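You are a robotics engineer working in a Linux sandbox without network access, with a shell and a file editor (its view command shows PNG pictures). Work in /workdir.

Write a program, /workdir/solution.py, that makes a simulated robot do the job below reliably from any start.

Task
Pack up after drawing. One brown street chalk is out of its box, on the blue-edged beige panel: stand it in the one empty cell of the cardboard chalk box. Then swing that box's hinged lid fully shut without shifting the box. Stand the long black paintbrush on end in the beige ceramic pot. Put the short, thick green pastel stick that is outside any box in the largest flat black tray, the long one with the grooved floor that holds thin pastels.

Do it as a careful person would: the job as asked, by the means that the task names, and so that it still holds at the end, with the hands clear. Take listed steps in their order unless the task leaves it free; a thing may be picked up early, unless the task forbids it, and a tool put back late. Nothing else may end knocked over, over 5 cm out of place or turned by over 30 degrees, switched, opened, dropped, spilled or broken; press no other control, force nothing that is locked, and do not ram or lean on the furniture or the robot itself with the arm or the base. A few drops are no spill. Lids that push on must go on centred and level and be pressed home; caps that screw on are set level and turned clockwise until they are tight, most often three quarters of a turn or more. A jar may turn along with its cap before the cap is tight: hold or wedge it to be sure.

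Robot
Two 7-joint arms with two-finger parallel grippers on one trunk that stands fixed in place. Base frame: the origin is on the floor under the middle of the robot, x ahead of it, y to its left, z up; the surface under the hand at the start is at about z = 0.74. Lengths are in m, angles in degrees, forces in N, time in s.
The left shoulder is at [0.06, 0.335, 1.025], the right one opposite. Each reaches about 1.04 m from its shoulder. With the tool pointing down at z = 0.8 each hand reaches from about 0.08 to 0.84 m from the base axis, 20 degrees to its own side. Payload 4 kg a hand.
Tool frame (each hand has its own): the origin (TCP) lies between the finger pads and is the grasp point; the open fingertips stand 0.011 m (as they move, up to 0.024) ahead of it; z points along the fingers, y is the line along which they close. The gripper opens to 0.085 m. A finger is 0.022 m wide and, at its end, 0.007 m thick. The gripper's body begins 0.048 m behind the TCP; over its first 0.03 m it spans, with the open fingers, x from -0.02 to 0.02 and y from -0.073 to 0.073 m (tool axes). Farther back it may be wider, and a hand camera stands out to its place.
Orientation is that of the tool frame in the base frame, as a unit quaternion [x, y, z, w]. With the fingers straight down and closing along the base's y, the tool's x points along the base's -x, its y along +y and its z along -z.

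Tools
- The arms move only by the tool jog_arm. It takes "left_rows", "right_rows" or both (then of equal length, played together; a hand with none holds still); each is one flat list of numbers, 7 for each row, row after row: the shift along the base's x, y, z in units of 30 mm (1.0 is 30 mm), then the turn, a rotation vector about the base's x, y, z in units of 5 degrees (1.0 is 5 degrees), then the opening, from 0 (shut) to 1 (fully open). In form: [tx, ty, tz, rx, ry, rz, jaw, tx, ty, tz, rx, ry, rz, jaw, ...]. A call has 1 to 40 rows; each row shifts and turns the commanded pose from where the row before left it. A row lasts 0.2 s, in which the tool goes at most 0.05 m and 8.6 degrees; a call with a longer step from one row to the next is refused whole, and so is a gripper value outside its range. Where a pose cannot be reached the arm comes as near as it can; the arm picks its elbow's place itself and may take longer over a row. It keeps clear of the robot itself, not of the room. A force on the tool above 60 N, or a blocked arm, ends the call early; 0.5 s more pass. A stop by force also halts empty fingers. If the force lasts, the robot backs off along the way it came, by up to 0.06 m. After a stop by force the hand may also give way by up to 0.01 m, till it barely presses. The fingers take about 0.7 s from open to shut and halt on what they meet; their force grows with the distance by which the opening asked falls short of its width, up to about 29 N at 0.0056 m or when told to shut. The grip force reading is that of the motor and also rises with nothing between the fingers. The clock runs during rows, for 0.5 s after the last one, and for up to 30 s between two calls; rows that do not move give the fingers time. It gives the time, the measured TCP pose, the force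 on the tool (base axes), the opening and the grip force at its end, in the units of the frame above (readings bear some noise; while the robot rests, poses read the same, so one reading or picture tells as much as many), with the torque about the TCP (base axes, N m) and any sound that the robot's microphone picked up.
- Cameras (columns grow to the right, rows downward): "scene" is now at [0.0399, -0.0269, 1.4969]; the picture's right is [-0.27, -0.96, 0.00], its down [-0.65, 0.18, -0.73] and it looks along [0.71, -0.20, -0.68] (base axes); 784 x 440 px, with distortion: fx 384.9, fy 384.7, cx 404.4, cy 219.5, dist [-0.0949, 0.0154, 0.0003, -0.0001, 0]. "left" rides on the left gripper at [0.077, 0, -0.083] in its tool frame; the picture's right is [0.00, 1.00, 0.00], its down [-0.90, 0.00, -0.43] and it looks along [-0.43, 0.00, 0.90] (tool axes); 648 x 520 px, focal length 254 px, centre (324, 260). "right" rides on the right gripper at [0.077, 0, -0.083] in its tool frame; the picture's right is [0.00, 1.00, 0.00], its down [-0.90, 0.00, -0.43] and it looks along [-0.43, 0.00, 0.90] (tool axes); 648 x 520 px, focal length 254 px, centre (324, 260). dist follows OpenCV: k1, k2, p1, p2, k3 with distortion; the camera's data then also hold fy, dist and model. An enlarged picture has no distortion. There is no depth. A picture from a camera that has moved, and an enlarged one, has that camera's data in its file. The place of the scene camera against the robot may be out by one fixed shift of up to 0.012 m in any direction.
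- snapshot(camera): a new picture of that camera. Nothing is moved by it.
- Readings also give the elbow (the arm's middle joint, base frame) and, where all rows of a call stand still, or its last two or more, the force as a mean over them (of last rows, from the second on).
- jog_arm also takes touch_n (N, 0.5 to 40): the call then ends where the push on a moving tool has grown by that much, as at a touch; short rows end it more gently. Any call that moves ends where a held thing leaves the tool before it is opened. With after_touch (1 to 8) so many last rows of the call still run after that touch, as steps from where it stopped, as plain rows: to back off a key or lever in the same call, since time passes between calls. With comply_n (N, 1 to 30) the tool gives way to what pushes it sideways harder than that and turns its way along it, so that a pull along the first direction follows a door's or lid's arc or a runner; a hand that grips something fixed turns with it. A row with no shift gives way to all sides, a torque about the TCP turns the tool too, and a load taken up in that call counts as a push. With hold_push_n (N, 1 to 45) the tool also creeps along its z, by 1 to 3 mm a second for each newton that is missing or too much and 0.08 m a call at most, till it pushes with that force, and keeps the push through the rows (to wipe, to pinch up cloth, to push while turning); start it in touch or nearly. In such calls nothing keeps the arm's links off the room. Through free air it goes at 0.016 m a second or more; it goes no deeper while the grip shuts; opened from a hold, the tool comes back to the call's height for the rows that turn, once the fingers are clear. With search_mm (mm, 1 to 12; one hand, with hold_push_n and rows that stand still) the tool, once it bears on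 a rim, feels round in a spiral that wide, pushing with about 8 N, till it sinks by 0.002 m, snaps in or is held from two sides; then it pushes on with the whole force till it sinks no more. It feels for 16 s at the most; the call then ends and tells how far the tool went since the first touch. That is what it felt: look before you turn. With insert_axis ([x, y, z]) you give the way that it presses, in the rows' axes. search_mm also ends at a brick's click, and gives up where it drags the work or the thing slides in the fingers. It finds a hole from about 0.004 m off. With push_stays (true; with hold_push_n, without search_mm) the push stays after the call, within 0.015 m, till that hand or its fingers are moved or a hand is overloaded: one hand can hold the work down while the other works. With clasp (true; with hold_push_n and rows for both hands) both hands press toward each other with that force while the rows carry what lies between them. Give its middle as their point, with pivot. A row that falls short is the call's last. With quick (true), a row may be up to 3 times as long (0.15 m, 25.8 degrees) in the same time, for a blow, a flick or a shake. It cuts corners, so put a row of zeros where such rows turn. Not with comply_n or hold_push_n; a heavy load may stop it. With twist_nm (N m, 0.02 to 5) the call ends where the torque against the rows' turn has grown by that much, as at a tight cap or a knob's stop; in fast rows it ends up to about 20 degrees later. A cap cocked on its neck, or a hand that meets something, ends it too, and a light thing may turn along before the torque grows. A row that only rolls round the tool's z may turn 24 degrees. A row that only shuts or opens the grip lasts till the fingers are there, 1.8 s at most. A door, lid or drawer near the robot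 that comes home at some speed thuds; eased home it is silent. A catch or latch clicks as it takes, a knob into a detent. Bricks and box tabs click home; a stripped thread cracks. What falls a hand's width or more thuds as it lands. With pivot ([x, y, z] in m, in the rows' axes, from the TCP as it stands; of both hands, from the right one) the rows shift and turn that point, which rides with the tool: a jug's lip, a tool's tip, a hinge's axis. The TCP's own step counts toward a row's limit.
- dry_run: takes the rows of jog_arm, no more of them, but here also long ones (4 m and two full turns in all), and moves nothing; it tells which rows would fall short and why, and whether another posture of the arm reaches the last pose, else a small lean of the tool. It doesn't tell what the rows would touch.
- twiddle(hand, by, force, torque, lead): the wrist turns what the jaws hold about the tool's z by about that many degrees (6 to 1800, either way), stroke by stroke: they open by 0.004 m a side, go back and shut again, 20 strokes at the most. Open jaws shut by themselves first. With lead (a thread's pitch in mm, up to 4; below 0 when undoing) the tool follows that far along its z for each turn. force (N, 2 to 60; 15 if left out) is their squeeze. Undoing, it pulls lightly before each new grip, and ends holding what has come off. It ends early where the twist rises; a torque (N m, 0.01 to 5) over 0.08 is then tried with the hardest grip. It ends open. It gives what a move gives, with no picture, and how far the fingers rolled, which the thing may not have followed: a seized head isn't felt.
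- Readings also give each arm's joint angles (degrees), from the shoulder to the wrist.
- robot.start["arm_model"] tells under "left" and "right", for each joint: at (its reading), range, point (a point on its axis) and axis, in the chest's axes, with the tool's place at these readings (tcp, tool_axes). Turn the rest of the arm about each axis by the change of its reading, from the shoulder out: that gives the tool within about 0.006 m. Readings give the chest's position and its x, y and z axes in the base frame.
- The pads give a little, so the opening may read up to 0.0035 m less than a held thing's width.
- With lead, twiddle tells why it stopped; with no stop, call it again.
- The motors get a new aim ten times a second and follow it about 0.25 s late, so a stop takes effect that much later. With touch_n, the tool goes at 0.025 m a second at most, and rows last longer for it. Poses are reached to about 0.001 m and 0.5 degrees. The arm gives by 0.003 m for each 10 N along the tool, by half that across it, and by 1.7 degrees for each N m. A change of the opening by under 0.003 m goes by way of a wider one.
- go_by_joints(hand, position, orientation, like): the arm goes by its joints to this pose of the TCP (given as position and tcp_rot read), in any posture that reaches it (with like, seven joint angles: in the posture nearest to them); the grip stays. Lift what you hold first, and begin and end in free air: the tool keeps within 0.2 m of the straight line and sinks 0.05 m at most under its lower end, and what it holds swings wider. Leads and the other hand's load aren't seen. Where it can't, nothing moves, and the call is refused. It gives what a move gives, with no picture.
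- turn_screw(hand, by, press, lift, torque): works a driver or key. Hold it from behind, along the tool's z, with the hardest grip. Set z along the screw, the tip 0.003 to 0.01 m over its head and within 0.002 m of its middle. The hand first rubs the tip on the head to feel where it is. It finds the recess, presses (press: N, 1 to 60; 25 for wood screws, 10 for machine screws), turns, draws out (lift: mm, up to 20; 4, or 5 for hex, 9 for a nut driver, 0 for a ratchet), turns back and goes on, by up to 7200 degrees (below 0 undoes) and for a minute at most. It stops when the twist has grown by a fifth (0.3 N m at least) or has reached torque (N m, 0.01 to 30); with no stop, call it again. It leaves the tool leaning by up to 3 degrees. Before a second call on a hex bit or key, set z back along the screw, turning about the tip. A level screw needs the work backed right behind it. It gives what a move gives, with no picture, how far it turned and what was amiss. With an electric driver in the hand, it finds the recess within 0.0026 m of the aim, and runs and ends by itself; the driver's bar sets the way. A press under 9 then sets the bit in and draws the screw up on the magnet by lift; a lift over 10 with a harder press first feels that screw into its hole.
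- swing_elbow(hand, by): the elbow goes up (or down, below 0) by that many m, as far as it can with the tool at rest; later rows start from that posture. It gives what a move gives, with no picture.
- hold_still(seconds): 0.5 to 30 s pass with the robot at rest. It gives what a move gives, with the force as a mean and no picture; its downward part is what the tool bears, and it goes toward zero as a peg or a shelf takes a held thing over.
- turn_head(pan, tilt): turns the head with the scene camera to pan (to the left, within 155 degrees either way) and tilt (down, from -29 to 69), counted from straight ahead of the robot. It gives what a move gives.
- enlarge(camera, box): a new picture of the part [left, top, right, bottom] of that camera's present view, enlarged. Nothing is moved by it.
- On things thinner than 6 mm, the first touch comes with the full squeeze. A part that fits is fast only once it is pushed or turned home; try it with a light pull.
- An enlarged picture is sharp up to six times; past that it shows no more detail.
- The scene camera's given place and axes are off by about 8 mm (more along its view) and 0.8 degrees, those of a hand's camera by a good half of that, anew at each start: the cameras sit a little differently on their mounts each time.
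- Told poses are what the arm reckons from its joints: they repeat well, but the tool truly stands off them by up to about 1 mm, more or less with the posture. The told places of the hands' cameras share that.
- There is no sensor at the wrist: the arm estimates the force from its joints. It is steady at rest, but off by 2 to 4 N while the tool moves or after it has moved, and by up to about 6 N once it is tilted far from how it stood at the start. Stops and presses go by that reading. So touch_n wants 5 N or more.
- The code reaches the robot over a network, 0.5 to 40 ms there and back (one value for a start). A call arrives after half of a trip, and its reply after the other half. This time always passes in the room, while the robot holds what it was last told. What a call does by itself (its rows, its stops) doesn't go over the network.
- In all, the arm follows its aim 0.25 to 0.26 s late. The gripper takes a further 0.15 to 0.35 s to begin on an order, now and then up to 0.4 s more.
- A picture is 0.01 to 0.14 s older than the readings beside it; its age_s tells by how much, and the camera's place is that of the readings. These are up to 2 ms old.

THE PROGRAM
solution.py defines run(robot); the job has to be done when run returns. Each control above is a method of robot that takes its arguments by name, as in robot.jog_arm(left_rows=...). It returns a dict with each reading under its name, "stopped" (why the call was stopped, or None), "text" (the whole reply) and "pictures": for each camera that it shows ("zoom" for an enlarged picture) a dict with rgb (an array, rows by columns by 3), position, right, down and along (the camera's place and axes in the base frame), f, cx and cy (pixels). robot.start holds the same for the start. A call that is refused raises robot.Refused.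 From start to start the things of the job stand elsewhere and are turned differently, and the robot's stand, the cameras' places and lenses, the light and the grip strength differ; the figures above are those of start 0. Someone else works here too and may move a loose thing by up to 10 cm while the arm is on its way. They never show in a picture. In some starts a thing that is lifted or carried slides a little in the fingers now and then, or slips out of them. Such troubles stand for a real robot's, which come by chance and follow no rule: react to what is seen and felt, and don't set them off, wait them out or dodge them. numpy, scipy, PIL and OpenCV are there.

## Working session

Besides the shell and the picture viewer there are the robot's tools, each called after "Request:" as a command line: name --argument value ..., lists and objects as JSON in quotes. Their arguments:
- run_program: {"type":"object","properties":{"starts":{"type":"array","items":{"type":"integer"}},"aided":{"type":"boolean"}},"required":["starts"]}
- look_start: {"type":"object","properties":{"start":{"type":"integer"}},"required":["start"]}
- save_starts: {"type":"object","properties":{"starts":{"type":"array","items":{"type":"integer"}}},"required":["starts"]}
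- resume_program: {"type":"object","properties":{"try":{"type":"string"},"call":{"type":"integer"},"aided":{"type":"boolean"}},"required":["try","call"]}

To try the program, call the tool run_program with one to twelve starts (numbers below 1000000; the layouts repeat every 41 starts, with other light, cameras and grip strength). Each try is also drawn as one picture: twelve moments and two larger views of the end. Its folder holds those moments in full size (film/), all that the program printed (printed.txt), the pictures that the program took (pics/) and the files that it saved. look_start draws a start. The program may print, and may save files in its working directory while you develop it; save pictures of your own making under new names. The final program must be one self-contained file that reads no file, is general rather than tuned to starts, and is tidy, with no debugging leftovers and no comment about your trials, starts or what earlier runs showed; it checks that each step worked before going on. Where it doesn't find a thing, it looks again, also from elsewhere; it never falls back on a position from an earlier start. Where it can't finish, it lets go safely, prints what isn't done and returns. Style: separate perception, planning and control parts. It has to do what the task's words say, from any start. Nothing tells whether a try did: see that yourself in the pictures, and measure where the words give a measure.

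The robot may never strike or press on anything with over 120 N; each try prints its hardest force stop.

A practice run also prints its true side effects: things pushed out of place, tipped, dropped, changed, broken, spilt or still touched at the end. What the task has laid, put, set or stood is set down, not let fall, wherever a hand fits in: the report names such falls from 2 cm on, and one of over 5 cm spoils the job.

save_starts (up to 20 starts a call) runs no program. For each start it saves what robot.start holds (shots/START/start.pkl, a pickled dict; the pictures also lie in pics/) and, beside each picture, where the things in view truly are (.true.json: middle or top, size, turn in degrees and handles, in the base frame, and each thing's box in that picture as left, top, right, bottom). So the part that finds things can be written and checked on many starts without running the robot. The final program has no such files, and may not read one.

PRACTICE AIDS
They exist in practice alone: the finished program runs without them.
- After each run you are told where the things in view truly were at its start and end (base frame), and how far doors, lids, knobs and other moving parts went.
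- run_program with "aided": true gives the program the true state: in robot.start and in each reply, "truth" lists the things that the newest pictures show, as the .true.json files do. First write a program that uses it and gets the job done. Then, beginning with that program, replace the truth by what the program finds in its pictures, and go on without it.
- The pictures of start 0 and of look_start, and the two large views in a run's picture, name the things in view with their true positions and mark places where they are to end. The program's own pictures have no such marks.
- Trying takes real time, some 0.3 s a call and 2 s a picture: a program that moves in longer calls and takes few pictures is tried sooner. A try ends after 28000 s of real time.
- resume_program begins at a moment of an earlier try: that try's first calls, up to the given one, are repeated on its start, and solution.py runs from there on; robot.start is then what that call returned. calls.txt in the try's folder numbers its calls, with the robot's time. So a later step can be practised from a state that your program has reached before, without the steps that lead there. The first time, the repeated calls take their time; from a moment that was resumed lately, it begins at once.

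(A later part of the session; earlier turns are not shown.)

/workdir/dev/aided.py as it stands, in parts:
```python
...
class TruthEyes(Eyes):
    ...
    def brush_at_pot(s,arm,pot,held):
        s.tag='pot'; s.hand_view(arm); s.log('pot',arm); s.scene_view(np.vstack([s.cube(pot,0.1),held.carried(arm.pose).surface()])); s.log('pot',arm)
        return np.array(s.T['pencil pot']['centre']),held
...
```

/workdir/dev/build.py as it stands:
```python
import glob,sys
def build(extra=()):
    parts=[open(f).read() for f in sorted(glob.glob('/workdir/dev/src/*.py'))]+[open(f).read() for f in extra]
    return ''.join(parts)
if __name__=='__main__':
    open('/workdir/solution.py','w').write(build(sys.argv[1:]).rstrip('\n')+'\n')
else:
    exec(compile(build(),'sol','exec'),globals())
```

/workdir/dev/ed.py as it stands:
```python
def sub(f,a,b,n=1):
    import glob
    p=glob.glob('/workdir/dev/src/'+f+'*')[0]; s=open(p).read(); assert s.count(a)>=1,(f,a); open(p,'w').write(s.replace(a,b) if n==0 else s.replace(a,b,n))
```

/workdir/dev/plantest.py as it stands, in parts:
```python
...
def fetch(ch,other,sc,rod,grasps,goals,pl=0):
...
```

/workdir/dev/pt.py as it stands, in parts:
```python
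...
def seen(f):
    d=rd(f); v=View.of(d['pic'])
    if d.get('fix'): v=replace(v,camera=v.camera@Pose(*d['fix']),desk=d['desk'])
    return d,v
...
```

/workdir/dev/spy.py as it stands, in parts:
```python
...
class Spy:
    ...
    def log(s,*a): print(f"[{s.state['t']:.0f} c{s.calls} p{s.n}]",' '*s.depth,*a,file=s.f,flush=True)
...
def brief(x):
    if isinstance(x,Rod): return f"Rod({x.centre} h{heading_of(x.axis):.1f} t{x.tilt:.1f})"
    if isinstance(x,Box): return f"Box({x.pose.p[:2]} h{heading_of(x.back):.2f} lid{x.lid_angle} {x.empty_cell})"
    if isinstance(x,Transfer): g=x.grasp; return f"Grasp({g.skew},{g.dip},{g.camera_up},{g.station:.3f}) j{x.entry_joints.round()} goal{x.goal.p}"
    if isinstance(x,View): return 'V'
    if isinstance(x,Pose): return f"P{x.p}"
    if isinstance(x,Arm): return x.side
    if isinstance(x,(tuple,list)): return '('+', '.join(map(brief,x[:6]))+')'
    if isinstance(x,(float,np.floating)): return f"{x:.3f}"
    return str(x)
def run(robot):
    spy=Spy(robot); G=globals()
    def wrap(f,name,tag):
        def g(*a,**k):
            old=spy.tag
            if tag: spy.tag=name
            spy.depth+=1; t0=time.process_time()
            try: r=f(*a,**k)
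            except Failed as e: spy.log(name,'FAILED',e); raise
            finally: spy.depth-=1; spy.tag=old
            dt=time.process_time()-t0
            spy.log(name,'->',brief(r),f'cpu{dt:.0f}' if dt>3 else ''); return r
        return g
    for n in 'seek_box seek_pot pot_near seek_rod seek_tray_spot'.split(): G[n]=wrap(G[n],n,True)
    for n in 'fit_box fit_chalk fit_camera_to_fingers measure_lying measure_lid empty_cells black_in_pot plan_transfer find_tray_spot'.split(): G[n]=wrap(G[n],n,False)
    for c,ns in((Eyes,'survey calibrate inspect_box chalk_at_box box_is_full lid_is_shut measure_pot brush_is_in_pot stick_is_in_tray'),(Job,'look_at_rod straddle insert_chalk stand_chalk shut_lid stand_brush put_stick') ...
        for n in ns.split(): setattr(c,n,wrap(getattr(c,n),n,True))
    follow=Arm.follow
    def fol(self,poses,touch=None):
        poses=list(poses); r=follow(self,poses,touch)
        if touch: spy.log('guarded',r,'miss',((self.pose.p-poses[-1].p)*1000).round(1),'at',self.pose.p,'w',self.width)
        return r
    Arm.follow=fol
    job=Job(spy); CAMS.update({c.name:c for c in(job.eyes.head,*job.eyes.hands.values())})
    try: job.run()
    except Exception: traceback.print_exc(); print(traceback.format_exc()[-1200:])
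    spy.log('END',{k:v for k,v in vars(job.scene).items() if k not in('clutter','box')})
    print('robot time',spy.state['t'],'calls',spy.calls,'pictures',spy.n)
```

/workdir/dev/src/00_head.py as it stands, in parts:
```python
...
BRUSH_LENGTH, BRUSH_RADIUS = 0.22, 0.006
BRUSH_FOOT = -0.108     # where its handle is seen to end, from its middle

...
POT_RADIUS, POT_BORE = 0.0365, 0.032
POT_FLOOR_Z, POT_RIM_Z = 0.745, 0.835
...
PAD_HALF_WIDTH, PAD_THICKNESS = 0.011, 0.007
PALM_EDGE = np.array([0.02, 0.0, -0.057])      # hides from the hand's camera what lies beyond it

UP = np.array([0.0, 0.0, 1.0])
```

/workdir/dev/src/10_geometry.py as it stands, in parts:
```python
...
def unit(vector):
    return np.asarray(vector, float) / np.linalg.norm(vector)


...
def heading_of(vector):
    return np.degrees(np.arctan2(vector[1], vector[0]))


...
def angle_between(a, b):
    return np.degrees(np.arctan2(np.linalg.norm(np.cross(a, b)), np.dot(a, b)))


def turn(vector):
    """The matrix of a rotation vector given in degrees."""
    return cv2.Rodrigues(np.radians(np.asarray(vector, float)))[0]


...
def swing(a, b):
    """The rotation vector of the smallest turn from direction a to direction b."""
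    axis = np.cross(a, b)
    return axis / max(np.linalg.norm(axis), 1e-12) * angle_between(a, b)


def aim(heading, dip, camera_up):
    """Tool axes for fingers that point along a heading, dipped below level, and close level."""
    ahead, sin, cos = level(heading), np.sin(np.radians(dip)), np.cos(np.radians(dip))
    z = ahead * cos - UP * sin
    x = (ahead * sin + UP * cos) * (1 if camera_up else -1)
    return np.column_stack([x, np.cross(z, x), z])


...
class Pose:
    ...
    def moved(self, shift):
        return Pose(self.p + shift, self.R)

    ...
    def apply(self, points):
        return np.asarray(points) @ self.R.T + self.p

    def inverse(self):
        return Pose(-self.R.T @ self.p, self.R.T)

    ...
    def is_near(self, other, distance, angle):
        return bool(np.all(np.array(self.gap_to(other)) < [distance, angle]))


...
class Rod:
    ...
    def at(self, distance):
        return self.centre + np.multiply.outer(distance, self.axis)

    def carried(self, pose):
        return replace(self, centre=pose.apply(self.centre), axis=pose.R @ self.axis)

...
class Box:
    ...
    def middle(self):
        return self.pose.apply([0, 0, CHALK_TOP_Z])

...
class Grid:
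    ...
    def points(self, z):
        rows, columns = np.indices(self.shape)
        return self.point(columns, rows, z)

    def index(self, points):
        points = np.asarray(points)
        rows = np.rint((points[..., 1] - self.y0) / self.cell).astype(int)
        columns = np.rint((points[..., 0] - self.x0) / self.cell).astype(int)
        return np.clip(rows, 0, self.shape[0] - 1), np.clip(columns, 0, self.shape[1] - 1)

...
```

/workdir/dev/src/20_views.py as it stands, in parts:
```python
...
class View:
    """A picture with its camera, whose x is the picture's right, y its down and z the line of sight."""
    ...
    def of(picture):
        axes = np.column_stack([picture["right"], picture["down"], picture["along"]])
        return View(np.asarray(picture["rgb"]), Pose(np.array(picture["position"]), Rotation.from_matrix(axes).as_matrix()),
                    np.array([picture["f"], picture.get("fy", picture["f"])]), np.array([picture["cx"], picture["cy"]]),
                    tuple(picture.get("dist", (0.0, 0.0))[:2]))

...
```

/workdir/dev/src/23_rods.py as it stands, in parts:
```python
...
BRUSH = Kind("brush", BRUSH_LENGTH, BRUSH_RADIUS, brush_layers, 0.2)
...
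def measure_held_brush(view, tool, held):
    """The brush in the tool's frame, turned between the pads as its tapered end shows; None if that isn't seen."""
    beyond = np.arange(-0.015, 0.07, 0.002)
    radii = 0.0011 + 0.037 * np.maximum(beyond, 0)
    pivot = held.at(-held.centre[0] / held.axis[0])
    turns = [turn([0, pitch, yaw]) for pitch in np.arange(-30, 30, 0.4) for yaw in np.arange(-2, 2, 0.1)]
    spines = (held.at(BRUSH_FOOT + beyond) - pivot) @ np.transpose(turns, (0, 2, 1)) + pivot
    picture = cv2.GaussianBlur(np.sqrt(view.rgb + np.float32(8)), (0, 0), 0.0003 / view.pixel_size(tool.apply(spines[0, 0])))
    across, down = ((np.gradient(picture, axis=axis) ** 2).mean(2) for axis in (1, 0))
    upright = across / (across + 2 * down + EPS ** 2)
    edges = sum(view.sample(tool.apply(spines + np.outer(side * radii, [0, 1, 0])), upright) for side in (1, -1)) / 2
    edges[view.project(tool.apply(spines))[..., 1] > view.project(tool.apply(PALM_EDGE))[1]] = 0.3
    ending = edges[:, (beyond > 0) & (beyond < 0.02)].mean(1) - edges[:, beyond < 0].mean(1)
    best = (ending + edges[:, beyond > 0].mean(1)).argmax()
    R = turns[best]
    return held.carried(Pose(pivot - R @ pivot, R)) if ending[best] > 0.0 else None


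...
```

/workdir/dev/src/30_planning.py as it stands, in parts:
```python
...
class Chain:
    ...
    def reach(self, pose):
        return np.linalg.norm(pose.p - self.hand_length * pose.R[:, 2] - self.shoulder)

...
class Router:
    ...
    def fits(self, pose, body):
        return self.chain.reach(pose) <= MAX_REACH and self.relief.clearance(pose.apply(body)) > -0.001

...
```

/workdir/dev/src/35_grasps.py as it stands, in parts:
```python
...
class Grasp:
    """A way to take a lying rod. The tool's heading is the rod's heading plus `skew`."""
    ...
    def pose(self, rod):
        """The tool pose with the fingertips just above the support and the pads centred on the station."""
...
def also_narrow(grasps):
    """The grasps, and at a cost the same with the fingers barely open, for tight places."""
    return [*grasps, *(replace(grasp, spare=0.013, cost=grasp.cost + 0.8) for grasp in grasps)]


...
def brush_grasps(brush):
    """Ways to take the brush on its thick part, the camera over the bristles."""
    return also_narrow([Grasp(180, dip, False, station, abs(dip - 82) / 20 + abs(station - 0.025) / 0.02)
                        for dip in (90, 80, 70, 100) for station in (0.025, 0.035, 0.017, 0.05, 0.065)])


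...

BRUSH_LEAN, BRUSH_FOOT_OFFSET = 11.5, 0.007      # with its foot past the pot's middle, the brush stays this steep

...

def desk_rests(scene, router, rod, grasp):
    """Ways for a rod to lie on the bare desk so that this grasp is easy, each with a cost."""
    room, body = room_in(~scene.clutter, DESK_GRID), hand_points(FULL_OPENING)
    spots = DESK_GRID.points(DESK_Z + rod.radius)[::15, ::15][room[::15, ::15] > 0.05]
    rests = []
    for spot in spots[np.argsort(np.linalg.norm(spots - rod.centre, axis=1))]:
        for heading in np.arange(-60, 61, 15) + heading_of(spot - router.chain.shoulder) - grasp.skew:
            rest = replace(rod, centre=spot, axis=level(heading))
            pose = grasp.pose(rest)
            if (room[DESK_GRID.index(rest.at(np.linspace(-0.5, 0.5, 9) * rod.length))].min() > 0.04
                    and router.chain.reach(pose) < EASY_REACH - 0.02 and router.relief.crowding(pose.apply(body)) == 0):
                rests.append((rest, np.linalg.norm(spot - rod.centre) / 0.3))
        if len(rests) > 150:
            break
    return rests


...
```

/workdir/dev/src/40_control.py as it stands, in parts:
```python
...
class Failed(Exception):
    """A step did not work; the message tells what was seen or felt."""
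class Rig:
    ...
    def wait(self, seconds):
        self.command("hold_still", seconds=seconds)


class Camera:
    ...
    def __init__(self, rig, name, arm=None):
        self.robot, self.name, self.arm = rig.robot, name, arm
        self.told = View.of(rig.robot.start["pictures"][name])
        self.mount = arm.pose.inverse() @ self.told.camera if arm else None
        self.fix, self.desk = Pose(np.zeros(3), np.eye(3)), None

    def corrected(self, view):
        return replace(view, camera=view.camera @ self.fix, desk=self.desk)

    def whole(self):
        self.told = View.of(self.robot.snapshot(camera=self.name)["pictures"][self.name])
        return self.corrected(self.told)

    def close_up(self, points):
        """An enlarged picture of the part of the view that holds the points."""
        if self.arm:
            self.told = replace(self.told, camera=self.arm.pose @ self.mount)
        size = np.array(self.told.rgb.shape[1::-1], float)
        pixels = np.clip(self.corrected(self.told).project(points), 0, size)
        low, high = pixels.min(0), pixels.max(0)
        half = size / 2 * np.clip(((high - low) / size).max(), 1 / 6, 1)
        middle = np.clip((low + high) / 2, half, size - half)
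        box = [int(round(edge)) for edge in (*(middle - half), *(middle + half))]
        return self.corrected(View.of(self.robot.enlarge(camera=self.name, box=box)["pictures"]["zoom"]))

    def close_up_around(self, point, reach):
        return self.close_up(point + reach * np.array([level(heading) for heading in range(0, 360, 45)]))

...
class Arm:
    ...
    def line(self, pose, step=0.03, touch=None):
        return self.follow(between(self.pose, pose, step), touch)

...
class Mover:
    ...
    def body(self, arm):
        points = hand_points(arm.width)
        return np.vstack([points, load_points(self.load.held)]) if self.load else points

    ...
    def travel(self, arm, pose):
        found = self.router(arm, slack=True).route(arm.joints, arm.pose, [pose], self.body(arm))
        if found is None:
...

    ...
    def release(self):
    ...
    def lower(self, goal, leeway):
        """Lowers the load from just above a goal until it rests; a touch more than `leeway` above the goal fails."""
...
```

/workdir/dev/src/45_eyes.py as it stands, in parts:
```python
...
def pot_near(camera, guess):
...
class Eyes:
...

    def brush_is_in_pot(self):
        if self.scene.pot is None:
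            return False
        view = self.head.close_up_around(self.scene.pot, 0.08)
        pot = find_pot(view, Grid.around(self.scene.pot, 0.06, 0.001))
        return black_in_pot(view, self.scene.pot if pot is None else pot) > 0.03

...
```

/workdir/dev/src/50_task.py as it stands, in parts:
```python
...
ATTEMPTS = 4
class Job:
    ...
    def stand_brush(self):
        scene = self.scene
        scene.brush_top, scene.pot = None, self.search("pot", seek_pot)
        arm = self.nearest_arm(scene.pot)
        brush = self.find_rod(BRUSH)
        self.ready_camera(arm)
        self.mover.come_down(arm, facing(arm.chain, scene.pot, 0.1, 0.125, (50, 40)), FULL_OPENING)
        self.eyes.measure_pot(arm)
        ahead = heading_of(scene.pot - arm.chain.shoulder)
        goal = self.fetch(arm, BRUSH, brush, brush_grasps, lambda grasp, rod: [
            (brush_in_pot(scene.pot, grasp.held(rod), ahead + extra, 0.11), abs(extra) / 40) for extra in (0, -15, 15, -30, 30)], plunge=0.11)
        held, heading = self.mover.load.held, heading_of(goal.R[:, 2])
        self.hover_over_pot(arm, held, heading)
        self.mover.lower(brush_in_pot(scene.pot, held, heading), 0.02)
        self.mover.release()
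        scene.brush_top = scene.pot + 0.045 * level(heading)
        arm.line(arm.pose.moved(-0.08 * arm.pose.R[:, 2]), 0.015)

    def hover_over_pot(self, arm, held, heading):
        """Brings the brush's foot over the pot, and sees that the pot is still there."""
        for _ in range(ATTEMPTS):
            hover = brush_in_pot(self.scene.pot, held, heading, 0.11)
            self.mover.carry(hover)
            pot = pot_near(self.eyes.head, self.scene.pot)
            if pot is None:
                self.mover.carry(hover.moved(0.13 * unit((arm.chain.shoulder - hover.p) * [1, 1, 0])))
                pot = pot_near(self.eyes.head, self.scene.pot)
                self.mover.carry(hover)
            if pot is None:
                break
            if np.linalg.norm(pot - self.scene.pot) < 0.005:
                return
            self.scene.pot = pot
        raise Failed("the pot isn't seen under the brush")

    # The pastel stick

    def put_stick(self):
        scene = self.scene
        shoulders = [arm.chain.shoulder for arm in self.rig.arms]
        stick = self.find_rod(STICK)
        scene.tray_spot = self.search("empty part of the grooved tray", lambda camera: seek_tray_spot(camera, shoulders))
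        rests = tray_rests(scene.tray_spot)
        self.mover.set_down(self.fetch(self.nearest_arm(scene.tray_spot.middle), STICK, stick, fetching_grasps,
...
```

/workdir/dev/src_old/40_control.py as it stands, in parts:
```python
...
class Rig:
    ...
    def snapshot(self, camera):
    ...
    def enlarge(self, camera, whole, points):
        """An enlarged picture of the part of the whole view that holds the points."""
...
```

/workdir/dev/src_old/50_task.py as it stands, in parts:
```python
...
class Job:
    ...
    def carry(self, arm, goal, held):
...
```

```bash
cd /workdir/dev; python3 - <<'E'
from ed import sub
sub('23','EPS ** 2','0.08 ** 2'); sub('23','ending[best] > 0.0','ending[best] > 0.45')
sub('00','[0.02, 0.0, -0.057]','[0.02, 0.0, -0.055]'); sub('00','BRUSH_FOOT = -0.108 ','BRUSH_FOOT = -0.106 ')
sub('40','''        self.robot, self.name, self.arm = rig.robot, name, arm
''','''        self.rig, self.name, self.arm = rig, name, arm
''')
sub('40','''    def whole(self):
        self.told = View.of(self.robot.snapshot(camera=self.name)["pictures"][self.name])
        return self.corrected(self.told)

    def close_up(self, points):
        """An enlarged picture of the part of the view that holds the points."""
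        if self.arm:
            self.told = replace(self.told, camera=self.arm.pose @ self.mount)
''','''    def steady(self):
        """Lets a hand come to rest, so that its readings tell where its camera is."""
        if self.arm:
            self.rig.wait(0.5)
            self.told = replace(self.told, camera=self.arm.pose @ self.mount)

    def whole(self):
        self.steady()
        view = View.of(self.rig.robot.snapshot(camera=self.name)["pictures"][self.name])
        self.told = replace(view, camera=self.told.camera) if self.arm else view
        return self.corrected(self.told)

    def close_up(self, points):
        """An enlarged picture of the part of the view that holds the points."""
        self.steady()
''')
sub('40','''        return self.corrected(View.of(self.robot.enlarge(camera=self.name, box=box)["pictures"]["zoom"]))
''','''        view = View.of(self.rig.robot.enlarge(camera=self.name, box=box)["pictures"]["zoom"])
        return self.corrected(replace(view, camera=self.told.camera) if self.arm else view)
''')
sub('35','''    """Ways to take the brush on its thick part, the camera over the bristles."""
    return also_narrow([Grasp(180, dip, False, station, abs(dip - 82) / 20 + abs(station - 0.025) / 0.02)
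                        for dip in (90, 80, 70, 100) for station in (0.025, 0.035, 0.017, 0.05, 0.065)])''',
'''    """Ways to take the brush on its thick part, so that the camera is over the bristles and sees the other end."""
    return also_narrow([Grasp(180, dip, False, station, abs(dip - 70) / 12 + abs(station - 0.025) / 0.02)
                        for dip in (76, 70, 60) for station in (0.025, 0.035, 0.017, 0.05)])''')
s=open('src/35_grasps.py').read(); i=s.index('BRUSH_LEAN, BRUSH_FOOT_OFFSET'); j=s.index('def desk_rests')
open('src/35_grasps.py','w').write(s[:i]+'''BRUSH_LEAN = 8.0        # a brush that leans on the rim as steeply as this doesn't slide
BRUSH_DROP = 0.11       # from where its foot waits over the pot down to the pot's floor


def brush_over_pot(pot, held, ahead):
    """Tool poses, each with a cost, that hold the leaning brush with its foot over the pot's middle."""
    for extra, lean in itertools.product((0, -15, 15, -30, 30), (BRUSH_LEAN, -BRUSH_LEAN)):
        R = aim(ahead + extra, lean, True)
        R = turn(swing(R @ held.axis, R[:, 0])) @ R
        foot = np.r_[pot[:2], POT_FLOOR_Z + BRUSH_DROP]
        yield Pose(foot - R @ held.at(-held.length / 2), R), abs(extra) / 40 + 1.5 * (lean < 0)


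def brush_in_pot(hover, held):
    """From a pose over the pot, the tool pose that stands the brush on the floor and against the rim."""
    gap = POT_BORE - BRUSH_RADIUS - (POT_RIM_Z - POT_FLOOR_Z) * np.tan(np.radians(BRUSH_LEAN))
    return hover.moved(gap * unit(hover.R @ held.axis * [1, 1, 0]) - BRUSH_DROP * UP)


'''+s[j:])
s=open('src/50_task.py').read(); i=s.index('        ahead = heading_of(scene.pot - arm.chain.shoulder)'); j=s.index('    # The pastel stick')
open('src/50_task.py','w').write(s[:i]+'''        ahead = heading_of(scene.pot - arm.chain.shoulder)
        hover = self.fetch(arm, BRUSH, brush, brush_grasps,
                           lambda grasp, rod: brush_over_pot(scene.pot, grasp.held(rod), ahead), BRUSH_DROP)
        load = self.mover.load
        goal = brush_in_pot(self.hover_over_pot(load, hover), load.held)
        self.mover.lower(goal, 0.02)
        self.mover.release()
        scene.brush_top = load.held.carried(goal).at(0.05)
        arm.line(arm.pose.moved(-0.08 * arm.pose.R[:, 2]), 0.015)

    def hover_over_pot(self, load, hover):
        """Brings the brush's foot over the pot, measuring both until the aim holds. Gives that aim."""
        arm, scene = load.arm, self.scene
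        for _ in range(ATTEMPTS):
            self.mover.carry(hover)
            if not self.eyes.brush_at_pot(load):
                self.mover.carry(hover.moved(0.11 * unit((arm.chain.shoulder - hover.p) * [1, 1, 0])))
                if not self.eyes.brush_at_pot(load):
                    raise Failed("the pot and the brush's foot aren't both seen")
            last, router = hover, self.mover.router(arm)
            aims = [aim for aim in brush_over_pot(scene.pot, load.held, heading_of(hover.R[:, 2]))
                    if router.fits(aim[0], self.mover.body(arm))]
            if not aims:
                raise Failed("the pot is out of reach as the brush is held")
            hover = min(aims, key=lambda aim: aim[1])[0]
            if hover.is_near(last, 0.004, 2) and hover.is_near(arm.pose, 0.02, 5):
                return hover
        raise Failed("the brush doesn't keep still over the pot")

'''+s[j:])
sub('45','''    def brush_is_in_pot(self):''','''    def brush_at_pot(self, load):
        """Measures the brush in the hand and the pot under it; tells whether both are seen."""
        foot = load.arm.pose.apply(load.held.at(BRUSH_FOOT))
        held = measure_held_brush(self.hands[load.arm].close_up_around(foot, 0.07), load.arm.pose, load.held)
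        pot = pot_near(self.head, self.scene.pot)
        if held is None or pot is None:
            return False
        load.held, self.scene.pot = held, pot
        return True

    def brush_is_in_pot(self):''')
E
sed -i 's/aims = \[aim for aim in brush_over_pot(scene.pot, load.held, heading_of(hover.R\[:, 2\]))/aims = [(pose, cost) for pose, cost in brush_over_pot(scene.pot, load.held, heading_of(hover.R[:, 2]))/; s/if router.fits(aim\[0\], self.mover.body(arm))\]/if router.fits(pose, self.mover.body(arm))]/; s/key=lambda aim: aim\[1\])\[0\]/key=lambda item: item[1])[0]/' src/50_task.py; cat plantest.py
```

```text
import sys,time; sys.path.insert(0,'/workdir/dev')
from pt import *
def world(s):
    d=shot(s); T=d['T']; sh=d['sh']; st=d['state']
    chest=Pose(np.array(st['chest position']),np.array(st['chest axes']).T)
    L,R=(Chain(st['arm_model'][h],chest) for h in('left','right'))
    sc=Scene(box=Box(Pose(np.array([0.6505,0.1275,0])+sh,turn(UP*-135)),101,(1,0)),pot=np.r_[T['pencil pot']['centre'][:2],POT_RIM_Z],bowl=np.array([0.799,-0.156,0.8])+sh,sharpener=np.array([0.601,-0.297,0.86])+sh,
      tray_spot=TraySpot(np.array([0.824,-0.425,0.752])+sh,0.034,135))
    global CL
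    try: CL
    except NameError:
        d4,v4=reg(files('013_start4/03_sur*')[0]); CL=~bare_desk(v4)
        for n in('brush','stick'):
            r=trod(d4,n); P=DESK_GRID.points(r.centre[2]); al=np.clip((P-r.centre)@r.axis,-r.length/2,r.length/2); CL&=np.linalg.norm(P-r.at(al),axis=-1)>0.03
    sc.clutter=ndimage.shift(CL,(sh[1]/0.002,sh[0]/0.002),order=0,cval=True)
    rods={n:trod(d,n) for n in('chalk','brush','stick')}
    return L,R,sc,rods,st
def swingcheck(ch,a,b):
    fr=[ch.frames(j) for j in np.linspace(a,b,15)]; H=hand_points(0.05)
    a,b=max(abs(f[1][3,1]) for f in fr),min(f[0].apply(H)[:,2].min() for f in fr); return "" if a<0.5 and b>0.96 else f"SWING {a:.2f} {b:.2f}"
def desc(t,ch): 
    if t is None: return 'NONE'
    return f"({t.grasp.skew},{t.grasp.dip},{int(t.grasp.camera_up)},{t.grasp.station:.3f},{t.grasp.spare}) h{heading_of(t.goal.R[:,2]):.0f} {swingcheck(ch,ch.postures(parking_pose(ch))[0],t.entry_joints)}"
def fetch(ch,other,sc,rod,grasps,goals,pl=0):
    rt=Router(ch,Relief(sc.box,sc.columns())); t0=time.time()
    t=plan_transfer(rt,sc,rod,grasps(rod),goals,pl); out=desc(t,ch)
    if t is None:
        rests=desk_rests(sc,rt,rod,min(grasps(rod),key=lambda g:g.cost))
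        for c in(ch,other):
            t=plan_transfer(Router(c,rt.relief),sc,rod,fetching_grasps(rod),lambda g,r:lay_down_poses(g,r,rests))
            if t: break
        out=('relay' if c is ch else 'RELAY-OTHER')+desc(t,c)
        if t:
            r2=t.grasp.held(rod).carried(t.goal); r2=replace(r2,axis=level(heading_of(r2.axis))); out+=f" {r2.centre[:2].round(2)} then "+desc(plan_transfer(rt,sc,r2,grasps(r2),goals,pl),ch)
    return out+f' {time.time()-t0:.0f}s'
if __name__=='__main__':
  mv=float(sys.argv[1]); what=sys.argv[2]
  for s in map(int,sys.argv[3:]):
    L,R,sc,rods,st=world(s); rng=np.random.default_rng(s)
    for r in rods.values():
        if mv: r.centre=r.centre+mv*rng.uniform(0.4,1)*level(rng.uniform(0,360))
    o=[]
    if 'c' in what: o.append(f"chalk{rods['chalk'].centre[:2].round(2)} "+fetch(L,R,sc,rods['chalk'],standing_grasps,lambda g,r:[(chalk_over_cell(sc.box,g.held(r),0.04),0)],0.09))
    sc.box.lid_angle=0; ah=heading_of(sc.pot-R.shoulder)
    if 'b' in what: o.append('brush '+fetch(R,L,sc,rods['brush'],brush_grasps,lambda g,r:[(brush_in_pot(sc.pot,g.held(r),ah+h,0.11),abs(h)/40) for h in(0,-15,15,-30,30)],0.11))
    sc.brush_top=sc.pot+0.05*level(ah); rests=tray_rests(sc.tray_spot)
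    if 's' in what: o.append('stick '+fetch(R,L,sc,rods['stick'],fetching_grasps,lambda g,r:lay_down_poses(g,r,rests)))
    print(s,' | '.join(o),flush=True)
```

```bash
cd /workdir/dev; python3 - <<'E'
from ed import sub
sub('50','''            if hover.is_near(last, 0.004, 2) and hover.is_near(arm.pose, 0.02, 5):
                return hover''','''            if hover.is_near(last, 0.004, 2):
                self.mover.travel(arm, hover)
                return hover''')
s=open('plantest.py').read()
s=s.replace("lambda g,r:[(brush_in_pot(sc.pot,g.held(r),ah+h,0.11),abs(h)/40) for h in(0,-15,15,-30,30)],0.11","lambda g,r:brush_over_pot(sc.pot,g.held(r),ah),0.11")
s=s.replace("h{heading_of(t.goal.R[:,2]):.0f} ","h{heading_of(t.goal.R[:,2]):.0f} d{angle_between(t.goal.R[:,2],UP)-90:.0f} r{ch.reach(t.goal):.3f} ")
open('plantest.py','w').write(s)
E
(python3 plantest.py 0 b $(seq 0 14) > /tmp/a.txt & python3 plantest.py 0 b $(seq 15 29) > /tmp/b.txt; wait); cat /tmp/a.txt /tmp/b.txt
```

```text
0 brush relay(0,70,0,0.075,0.026) h-137 d70 r0.558  [ 0.52 -0.09] then (180,70,0,0.025,0.026) h8 d28 r0.632  4s
1 brush (180,76,0,0.017,0.026) h13 d22 r0.663  1s
2 brush relay(180,80,1,0.075,0.026) h43 d80 r0.395  [ 0.52 -0.09] then (180,70,0,0.025,0.026) h8 d28 r0.646  3s
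3 brush (180,76,0,0.017,0.026) h13 d22 r0.648  1s
4 brush (180,76,0,0.025,0.026) h7 d22 r0.581  3s
5 brush (180,76,0,0.017,0.026) h5 d22 r0.671  1s
6 brush (180,76,0,0.017,0.026) h6 d22 r0.668  1s
7 brush (180,76,0,0.017,0.026) h6 d22 r0.644  1s
8 brush (180,76,0,0.017,0.026) h7 d22 r0.624  1s
9 brush (180,76,0,0.017,0.026) h3 d22 r0.612  1s
10 brush (180,76,0,0.017,0.026) h12 d22 r0.657  1s
11 brush (180,70,0,0.025,0.026) h3 d28 r0.635  4s
12 brush relay(0,60,1,-0.045,0.026) h43 d60 r0.328  [ 0.52 -0.09] then (180,76,0,0.025,0.026) h5 d22 r0.625  5s
13 brush (180,76,0,0.017,0.026) h2 d22 r0.593  1s
14 brush (180,76,0,0.017,0.026) h2 d22 r0.654  1s
15 brush relay(0,90,1,-0.045,0.026) h43 d90 r0.481  [ 0.52 -0.09] then (180,76,0,0.025,0.026) h6 d22 r0.615  5s
16 brush (180,76,0,0.017,0.026) h8 d22 r0.635  1s
17 brush (180,76,0,0.017,0.026) h9 d22 r0.619  1s
18 brush (180,70,0,0.025,0.026) h10 d28 r0.664  6s
19 brush (180,76,0,0.025,0.026) h9 d22 r0.641  1s
20 brush (180,70,0,0.017,0.026) h8 d28 r0.629  2s
21 brush (180,70,0,0.025,0.026) h8 d28 r0.656  5s
22 brush (180,76,0,0.017,0.026) h5 d22 r0.635  1s
23 brush (180,76,0,0.017,0.026) h0 d22 r0.627  1s
24 brush (180,70,0,0.025,0.026) h13 d28 r0.662  1s
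25 brush (180,76,0,0.017,0.026) h10 d22 r0.616  1s
26 brush (180,76,0,0.017,0.026) h-2 d22 r0.630  1s
27 brush (180,76,0,0.017,0.026) h10 d22 r0.642  1s
28 brush (180,76,0,0.025,0.026) h4 d22 r0.614  2s
29 brush (180,76,0,0.017,0.026) h6 d22 r0.624  2s
```

```bash
cd /workdir/dev; python3 - <<'E'
from ed import sub
sub('35','''    for extra, lean in itertools.product((0, -15, 15, -30, 30), (BRUSH_LEAN, -BRUSH_LEAN)):
        R = aim(ahead + extra, lean, True)''','''    for extra in (0, -15, 15, -30, 30):
        R = aim(ahead + extra, BRUSH_LEAN, True)''')
sub('35','abs(extra) / 40 + 1.5 * (lean < 0)','abs(extra) / 40')
s=open('spy.py').read()
s=s.replace("black_in_pot plan_transfer","black_in_pot measure_held_brush plan_transfer").replace("measure_pot brush_is","measure_pot brush_at_pot brush_is")
s=s.replace("""    if isinstance(x,Rod): return""","""    if isinstance(x,Rod) and x.length>0.2 and abs(x.centre[2])<0.2: return f"Held({x.centre} pitch{np.degrees(np.arcsin(-x.axis[2])):.1f} yaw{np.degrees(x.axis[1]):.1f})"
    if isinstance(x,Rod): return""")
s=s.replace("""extra=f"tool{(P.inverse().apply(v[0])*1000).round(1)} w{s.state[side+'_width']}\"""","""extra=f"tool{(P.inverse().apply(v[0])*1000).round(1)} dip{angle_between(P.R[:,2],UP)-90:.1f} w{s.state[side+'_width']}\"""")
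open('spy.py','w').write(s)
E
python3 build.py spy.py; cat > s.sh <<'E'
#!/bin/bash
# summary of runs
for d in "$@"; do echo "== $d"; grep -E "${P:-TRUE (bristle|pencil pot|soft half)|FAILED|measure_held|STOP.*(left the|leaves|slip)|plan_transfer -> G}" $d/log.txt | grep -v "^\[0 " | sed 's/  */ /g; s/ j\[.*//' | cut -c1-150; done
E
chmod +x s.sh
```

```text
(no output)
```

Request:
run_program --starts '[7,9,10,11,13,14]' --aided true

```text
start 7: the program ran to its end; ended at 340 s after 162 calls; force stops 0; side effects: none; picture: runs/021_start7/film.png
truly, at the start (base frame, m): street chalk middle [0.969, 0.212, 0.761], turned -135.0 degrees; empty cell of the chalk box top [0.641, 0.178, 0.743], turned -135.0 degrees; chalk box lid middle [0.7, 0.078, 0.875], turned to 101.0 degrees (shut 0.0, open 112.0); bristle brush middle [0.679, -0.099, 0.746], turned -132.0 degrees; pencil pot middle [0.984, -0.246, 0.788], turned 40.0 degrees; soft half stick middle [0.56, -0.192, 0.747], turned -67.0 degrees; electric pencil sharpener middle [0.601, -0.297, 0.801], turned -135.0 degrees; street chalk middle [0.579, 0.116, 0.778], turned -149.0 degrees; street chalk middle [0.6, 0.137, 0.778], turned -149.0 degrees; street chalk middle [0.599, 0.096, 0.778], turned -149.0 degrees; street chalk middle [0.621, 0.157, 0.778], turned -149.0 degrees; street chalk middle [0.62, 0.117, 0.778], turned -149.0 degrees; street chalk middle [0.619, 0.076, 0.778], turned -149.0 degrees; street chalk middle [0.641, 0.137, 0.778], turned -149.0 degrees; shavings tray middle [0.592, -0.288, 0.765], turned -135.0 degrees; street chalk middle [0.64, 0.097, 0.779], turned -149.0 degrees
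truly, at the end (base frame, m): street chalk middle [0.641, 0.177, 0.778], turned -85.0 degrees; chalk box lid middle [0.649, 0.129, 0.816], turned to -0.0 degrees (shut 0.0, open 112.0); bristle brush middle [1.012, -0.239, 0.839], turned 13.0 degrees; pencil pot middle [0.984, -0.246, 0.788], turned 40.0 degrees; soft half stick middle [0.826, -0.429, 0.759], turned -15.0 degrees; slotted pastel tray top [0.938, -0.541, 0.752], turned -135.0 degrees
truly, parts that move: chalk box lid turns from 0 (shut) to 112 (open) degrees: 101 at the start, -0 to 101 on the way, -0 at the end; fixative spray trigger turns from 0 (shut) to 20 (open) degrees: -0 at the start, -0 to -0 on the way, -0 at the end
robot time 338.5 calls 162 pictures 56

start 9: the program ran to its end; ended at 332 s after 161 calls; force stops 0; side effects: none; picture: runs/021_start9/film.png
truly, at the start (base frame, m): street chalk middle [0.969, 0.212, 0.761], turned -135.0 degrees; empty cell of the chalk box top [0.641, 0.178, 0.743], turned -135.0 degrees; chalk box lid middle [0.7, 0.078, 0.875], turned to 101.0 degrees (shut 0.0, open 112.0); bristle brush middle [0.679, -0.099, 0.746], turned -132.0 degrees; pencil pot middle [0.955, -0.288, 0.788], turned -174.0 degrees; soft half stick middle [0.552, 0.036, 0.747], turned 156.0 degrees; slotted pastel tray top [0.938, -0.541, 0.752], turned -135.0 degrees; electric pencil sharpener middle [0.601, -0.297, 0.801], turned -135.0 degrees; street chalk middle [0.579, 0.116, 0.778], turned -149.0 degrees; street chalk middle [0.6, 0.137, 0.778], turned -149.0 degrees; street chalk middle [0.599, 0.096, 0.778], turned -149.0 degrees; shavings tray middle [0.592, -0.288, 0.765], turned -135.0 degrees; street chalk middle [0.621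, 0.157, 0.778], turned -149.0 degrees; street chalk middle [0.62, 0.117, 0.778], turned -149.0 degrees; street chalk middle [0.619, 0.076, 0.778], turned -149.0 degrees; street chalk middle [0.641, 0.137, 0.778], turned -149.0 degrees
truly, at the end (base frame, m): street chalk middle [0.642, 0.179, 0.778], turned -94.0 degrees; chalk box lid middle [0.649, 0.129, 0.816], turned to -0.0 degrees (shut 0.0, open 112.0); bristle brush middle [0.984, -0.287, 0.853], turned 3.0 degrees; pencil pot middle [0.955, -0.288, 0.788], turned -174.0 degrees; soft half stick middle [0.822, -0.427, 0.759], turned 105.0 degrees; slotted pastel tray top [0.938, -0.541, 0.752], turned -135.0 degrees
truly, parts that move: chalk box lid turns from 0 (shut) to 112 (open) degrees: 101 at the start, -0 to 101.1 on the way, -0 at the end; fixative spray trigger turns from 0 (shut) to 20 (open) degrees: -0 at the start, -0 to -0 on the way, -0 at the end
robot time 331.4 calls 161 pictures 56

start 10: the program ran to its end; ended at 436 s after 220 calls; force stops 0; side effects: none; picture: runs/021_start10/film.png
truly, at the start (base frame, m): street chalk middle [0.969, 0.212, 0.761], turned -135.0 degrees; empty cell of the chalk box top [0.641, 0.178, 0.743], turned -135.0 degrees; chalk box lid middle [0.7, 0.078, 0.875], turned to 101.0 degrees (shut 0.0, open 112.0); bristle brush middle [0.679, -0.099, 0.746], turned -132.0 degrees; pencil pot middle [0.979, -0.137, 0.788], turned -174.0 degrees; soft half stick middle [0.52, -0.073, 0.747], turned -129.0 degrees; slotted pastel tray top [0.938, -0.541, 0.752], turned -135.0 degrees; street chalk middle [0.579, 0.116, 0.778], turned -149.0 degrees; street chalk middle [0.6, 0.137, 0.778], turned -149.0 degrees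; street chalk middle [0.599, 0.096, 0.778], turned -149.0 degrees; street chalk middle [0.621, 0.157, 0.778], turned -149.0 degrees; street chalk middle [0.62, 0.117, 0.778], turned -149.0 degrees; street chalk middle [0.641, 0.137, 0.778], turned -149.0 degrees; street chalk middle [0.619, 0.076, 0.778], turned -149.0 degrees; street chalk middle [0.64, 0.097, 0.779], turned -149.0 degrees; street chalk middle [0.661, 0.158, 0.778], turned -149.0 degrees
truly, at the end (base frame, m): street chalk middle [0.641, 0.179, 0.778], turned -85.0 degrees; chalk box lid middle [0.649, 0.129, 0.816], turned to -0.0 degrees (shut 0.0, open 112.0); bristle brush middle [0.755, -0.092, 0.746], turned -125.0 degrees; pencil pot middle [0.979, -0.137, 0.788], turned -174.0 degrees; soft half stick middle [0.823, -0.427, 0.759], turned -150.0 degrees; slotted pastel tray top [0.938, -0.541, 0.752], turned -135.0 degrees
truly, parts that move: chalk box lid turns from 0 (shut) to 112 (open) degrees: 101 at the start, -0 to 101 on the way, -0 at the end; fixative spray trigger turns from 0 (shut) to 20 (open) degrees: -0 at the start, -0 to -0 on the way, -0 at the end
stand the brush in the pot: there is no clear way for the right hand
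stand the brush in the pot: the brush is no longer where it was seen
stand the brush in the pot: neither hand can take the brush where it lies
stand the brush in the pot: neither hand can take the brush where it lies
Not done: stand the brush in the pot
robot time 435.4 calls 220 pictures 88

start 11: the program ran to its end; ended at 331 s after 169 calls; force stops 0; side effects: none; picture: runs/021_start11/film.png
truly, at the start (base frame, m): street chalk middle [0.969, 0.212, 0.761], turned -135.0 degrees; empty cell of the chalk box top [0.641, 0.178, 0.743], turned -135.0 degrees; chalk box lid middle [0.7, 0.078, 0.875], turned to 101.0 degrees (shut 0.0, open 112.0); bristle brush middle [0.532, -0.072, 0.746], turned 133.0 degrees; pencil pot middle [0.958, -0.289, 0.788], turned 5.0 degrees; soft half stick middle [0.52, 0.045, 0.747], turned 142.0 degrees; slotted pastel tray top [0.938, -0.541, 0.752], turned -135.0 degrees; electric pencil sharpener middle [0.601, -0.297, 0.801], turned -135.0 degrees; street chalk middle [0.579, 0.116, 0.778], turned -149.0 degrees; street chalk middle [0.6, 0.137, 0.778], turned -149.0 degrees; street chalk middle [0.621, 0.157, 0.778], turned -149.0 degrees; street chalk middle [0.599, 0.096, 0.778], turned -149.0 degrees; street chalk middle [0.62, 0.117, 0.778], turned -149.0 degrees; street chalk middle [0.641, 0.137, 0.778], turned -149.0 degrees; shavings tray middle [0.592, -0.288, 0.765], turned -135.0 degrees; street chalk middle [0.619, 0.076, 0.778], turned -149.0 degrees
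truly, at the end (base frame, m): street chalk middle [0.642, 0.178, 0.778], turned -81.0 degrees; chalk box lid middle [0.649, 0.129, 0.816], turned to -0.0 degrees (shut 0.0, open 112.0); bristle brush middle [0.988, -0.286, 0.853], turned 3.0 degrees; pencil pot middle [0.958, -0.289, 0.788], turned 5.0 degrees; soft half stick middle [0.822, -0.428, 0.759], turned 106.0 degrees; slotted pastel tray top [0.938, -0.541, 0.752], turned -135.0 degrees
truly, parts that move: chalk box lid turns from 0 (shut) to 112 (open) degrees: 101 at the start, -0 to 101.1 on the way, -0 at the end; fixative spray trigger turns from 0 (shut) to 20 (open) degrees: -0 at the start, -0 to -0 on the way, -0 at the end
robot time 330.4 calls 169 pictures 58

start 13: the program ran to its end; ended at 350 s after 164 calls; force stops 0; side effects: none; picture: runs/021_start13/film.png
truly, at the start (base frame, m): street chalk middle [0.969, 0.142, 0.761], turned -135.0 degrees; empty cell of the chalk box top [0.641, 0.107, 0.743], turned -135.0 degrees; chalk box lid middle [0.7, 0.008, 0.875], turned to 101.0 degrees (shut 0.0, open 112.0); bristle brush middle [0.679, -0.17, 0.746], turned -132.0 degrees; pencil pot middle [0.934, -0.306, 0.788], turned -85.0 degrees; soft half stick middle [0.414, -0.134, 0.747], turned -151.0 degrees; slotted pastel tray top [0.938, -0.611, 0.752], turned -135.0 degrees; street chalk middle [0.579, 0.045, 0.778], turned -149.0 degrees; street chalk middle [0.6, 0.066, 0.778], turned -149.0 degrees; street chalk middle [0.621, 0.087, 0.778], turned -149.0 degrees; street chalk middle [0.599, 0.025, 0.778], turned -149.0 degrees; street chalk middle [0.62, 0.046, 0.778], turned -149.0 degrees; electric pencil sharpener middle [0.601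, -0.368, 0.801], turned -135.0 degrees; street chalk middle [0.641, 0.067, 0.778], turned -149.0 degrees; street chalk middle [0.662, 0.128, 0.778], turned -149.0 degrees; street chalk middle [0.661, 0.087, 0.778], turned -149.0 degrees
truly, at the end (base frame, m): street chalk middle [0.641, 0.107, 0.778], turned -85.0 degrees; empty cell of the chalk box top [0.641, 0.107, 0.743], turned -135.0 degrees; chalk box lid middle [0.649, 0.058, 0.816], turned to -0.0 degrees (shut 0.0, open 112.0); bristle brush middle [0.963, -0.304, 0.853], turned 4.0 degrees; pencil pot middle [0.934, -0.306, 0.788], turned -85.0 degrees; soft half stick middle [0.821, -0.498, 0.759], turned -15.0 degrees; slotted pastel tray top [0.938, -0.611, 0.752], turned -135.0 degrees
truly, parts that move: chalk box lid turns from 0 (shut) to 112 (open) degrees: 101 at the start, -0 to 101 on the way, -0 at the end; fixative spray trigger turns from 0 (shut) to 20 (open) degrees: -0 at the start, -0 to -0 on the way, -0 at the end
robot time 348.6 calls 164 pictures 56

start 14: the program ran to its end; ended at 323 s after 167 calls; force stops 0; side effects: none; picture: runs/021_start14/film.png
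truly, at the start (base frame, m): street chalk middle [0.969, 0.142, 0.761], turned -135.0 degrees; empty cell of the chalk box top [0.641, 0.107, 0.743], turned -135.0 degrees; chalk box lid middle [0.7, 0.008, 0.875], turned to 101.0 degrees (shut 0.0, open 112.0); bristle brush middle [0.679, -0.17, 0.746], turned -132.0 degrees; pencil pot middle [0.997, -0.298, 0.788], turned 36.0 degrees; soft half stick middle [0.429, -0.027, 0.747], turned -64.0 degrees; slotted pastel tray top [0.938, -0.611, 0.752], turned -135.0 degrees; electric pencil sharpener middle [0.601, -0.368, 0.801], turned -135.0 degrees; shavings tray middle [0.592, -0.358, 0.765], turned -135.0 degrees; street chalk middle [0.579, 0.045, 0.778], turned -149.0 degrees; street chalk middle [0.6, 0.066, 0.778], turned -149.0 degrees; street chalk middle [0.599, 0.025, 0.778], turned -149.0 degrees; street chalk middle [0.621, 0.087, 0.778], turned -149.0 degrees; street chalk middle [0.619, 0.005, 0.778], turned -149.0 degrees; street chalk middle [0.639, -0.015, 0.778], turned -149.0 degrees; street chalk middle [0.62, 0.046, 0.778], turned -149.0 degrees
truly, at the end (base frame, m): street chalk middle [0.642, 0.108, 0.778], turned -81.0 degrees; empty cell of the chalk box top [0.642, 0.108, 0.743], turned -135.0 degrees; chalk box lid middle [0.649, 0.058, 0.816], turned to -0.0 degrees (shut 0.0, open 112.0); bristle brush middle [1.027, -0.297, 0.853], turned 6.0 degrees; pencil pot middle [0.997, -0.298, 0.788], turned 36.0 degrees; soft half stick middle [0.82, -0.496, 0.759], turned -165.0 degrees; slotted pastel tray top [0.938, -0.611, 0.752], turned -135.0 degrees
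truly, parts that move: chalk box lid turns from 0 (shut) to 112 (open) degrees: 101 at the start, -0 to 101.1 on the way, -0 at the end; fixative spray trigger turns from 0 (shut) to 20 (open) degrees: -0 at the start, -0 to -0 on the way, -0 at the end
robot time 322.3 calls 167 pictures 57
```

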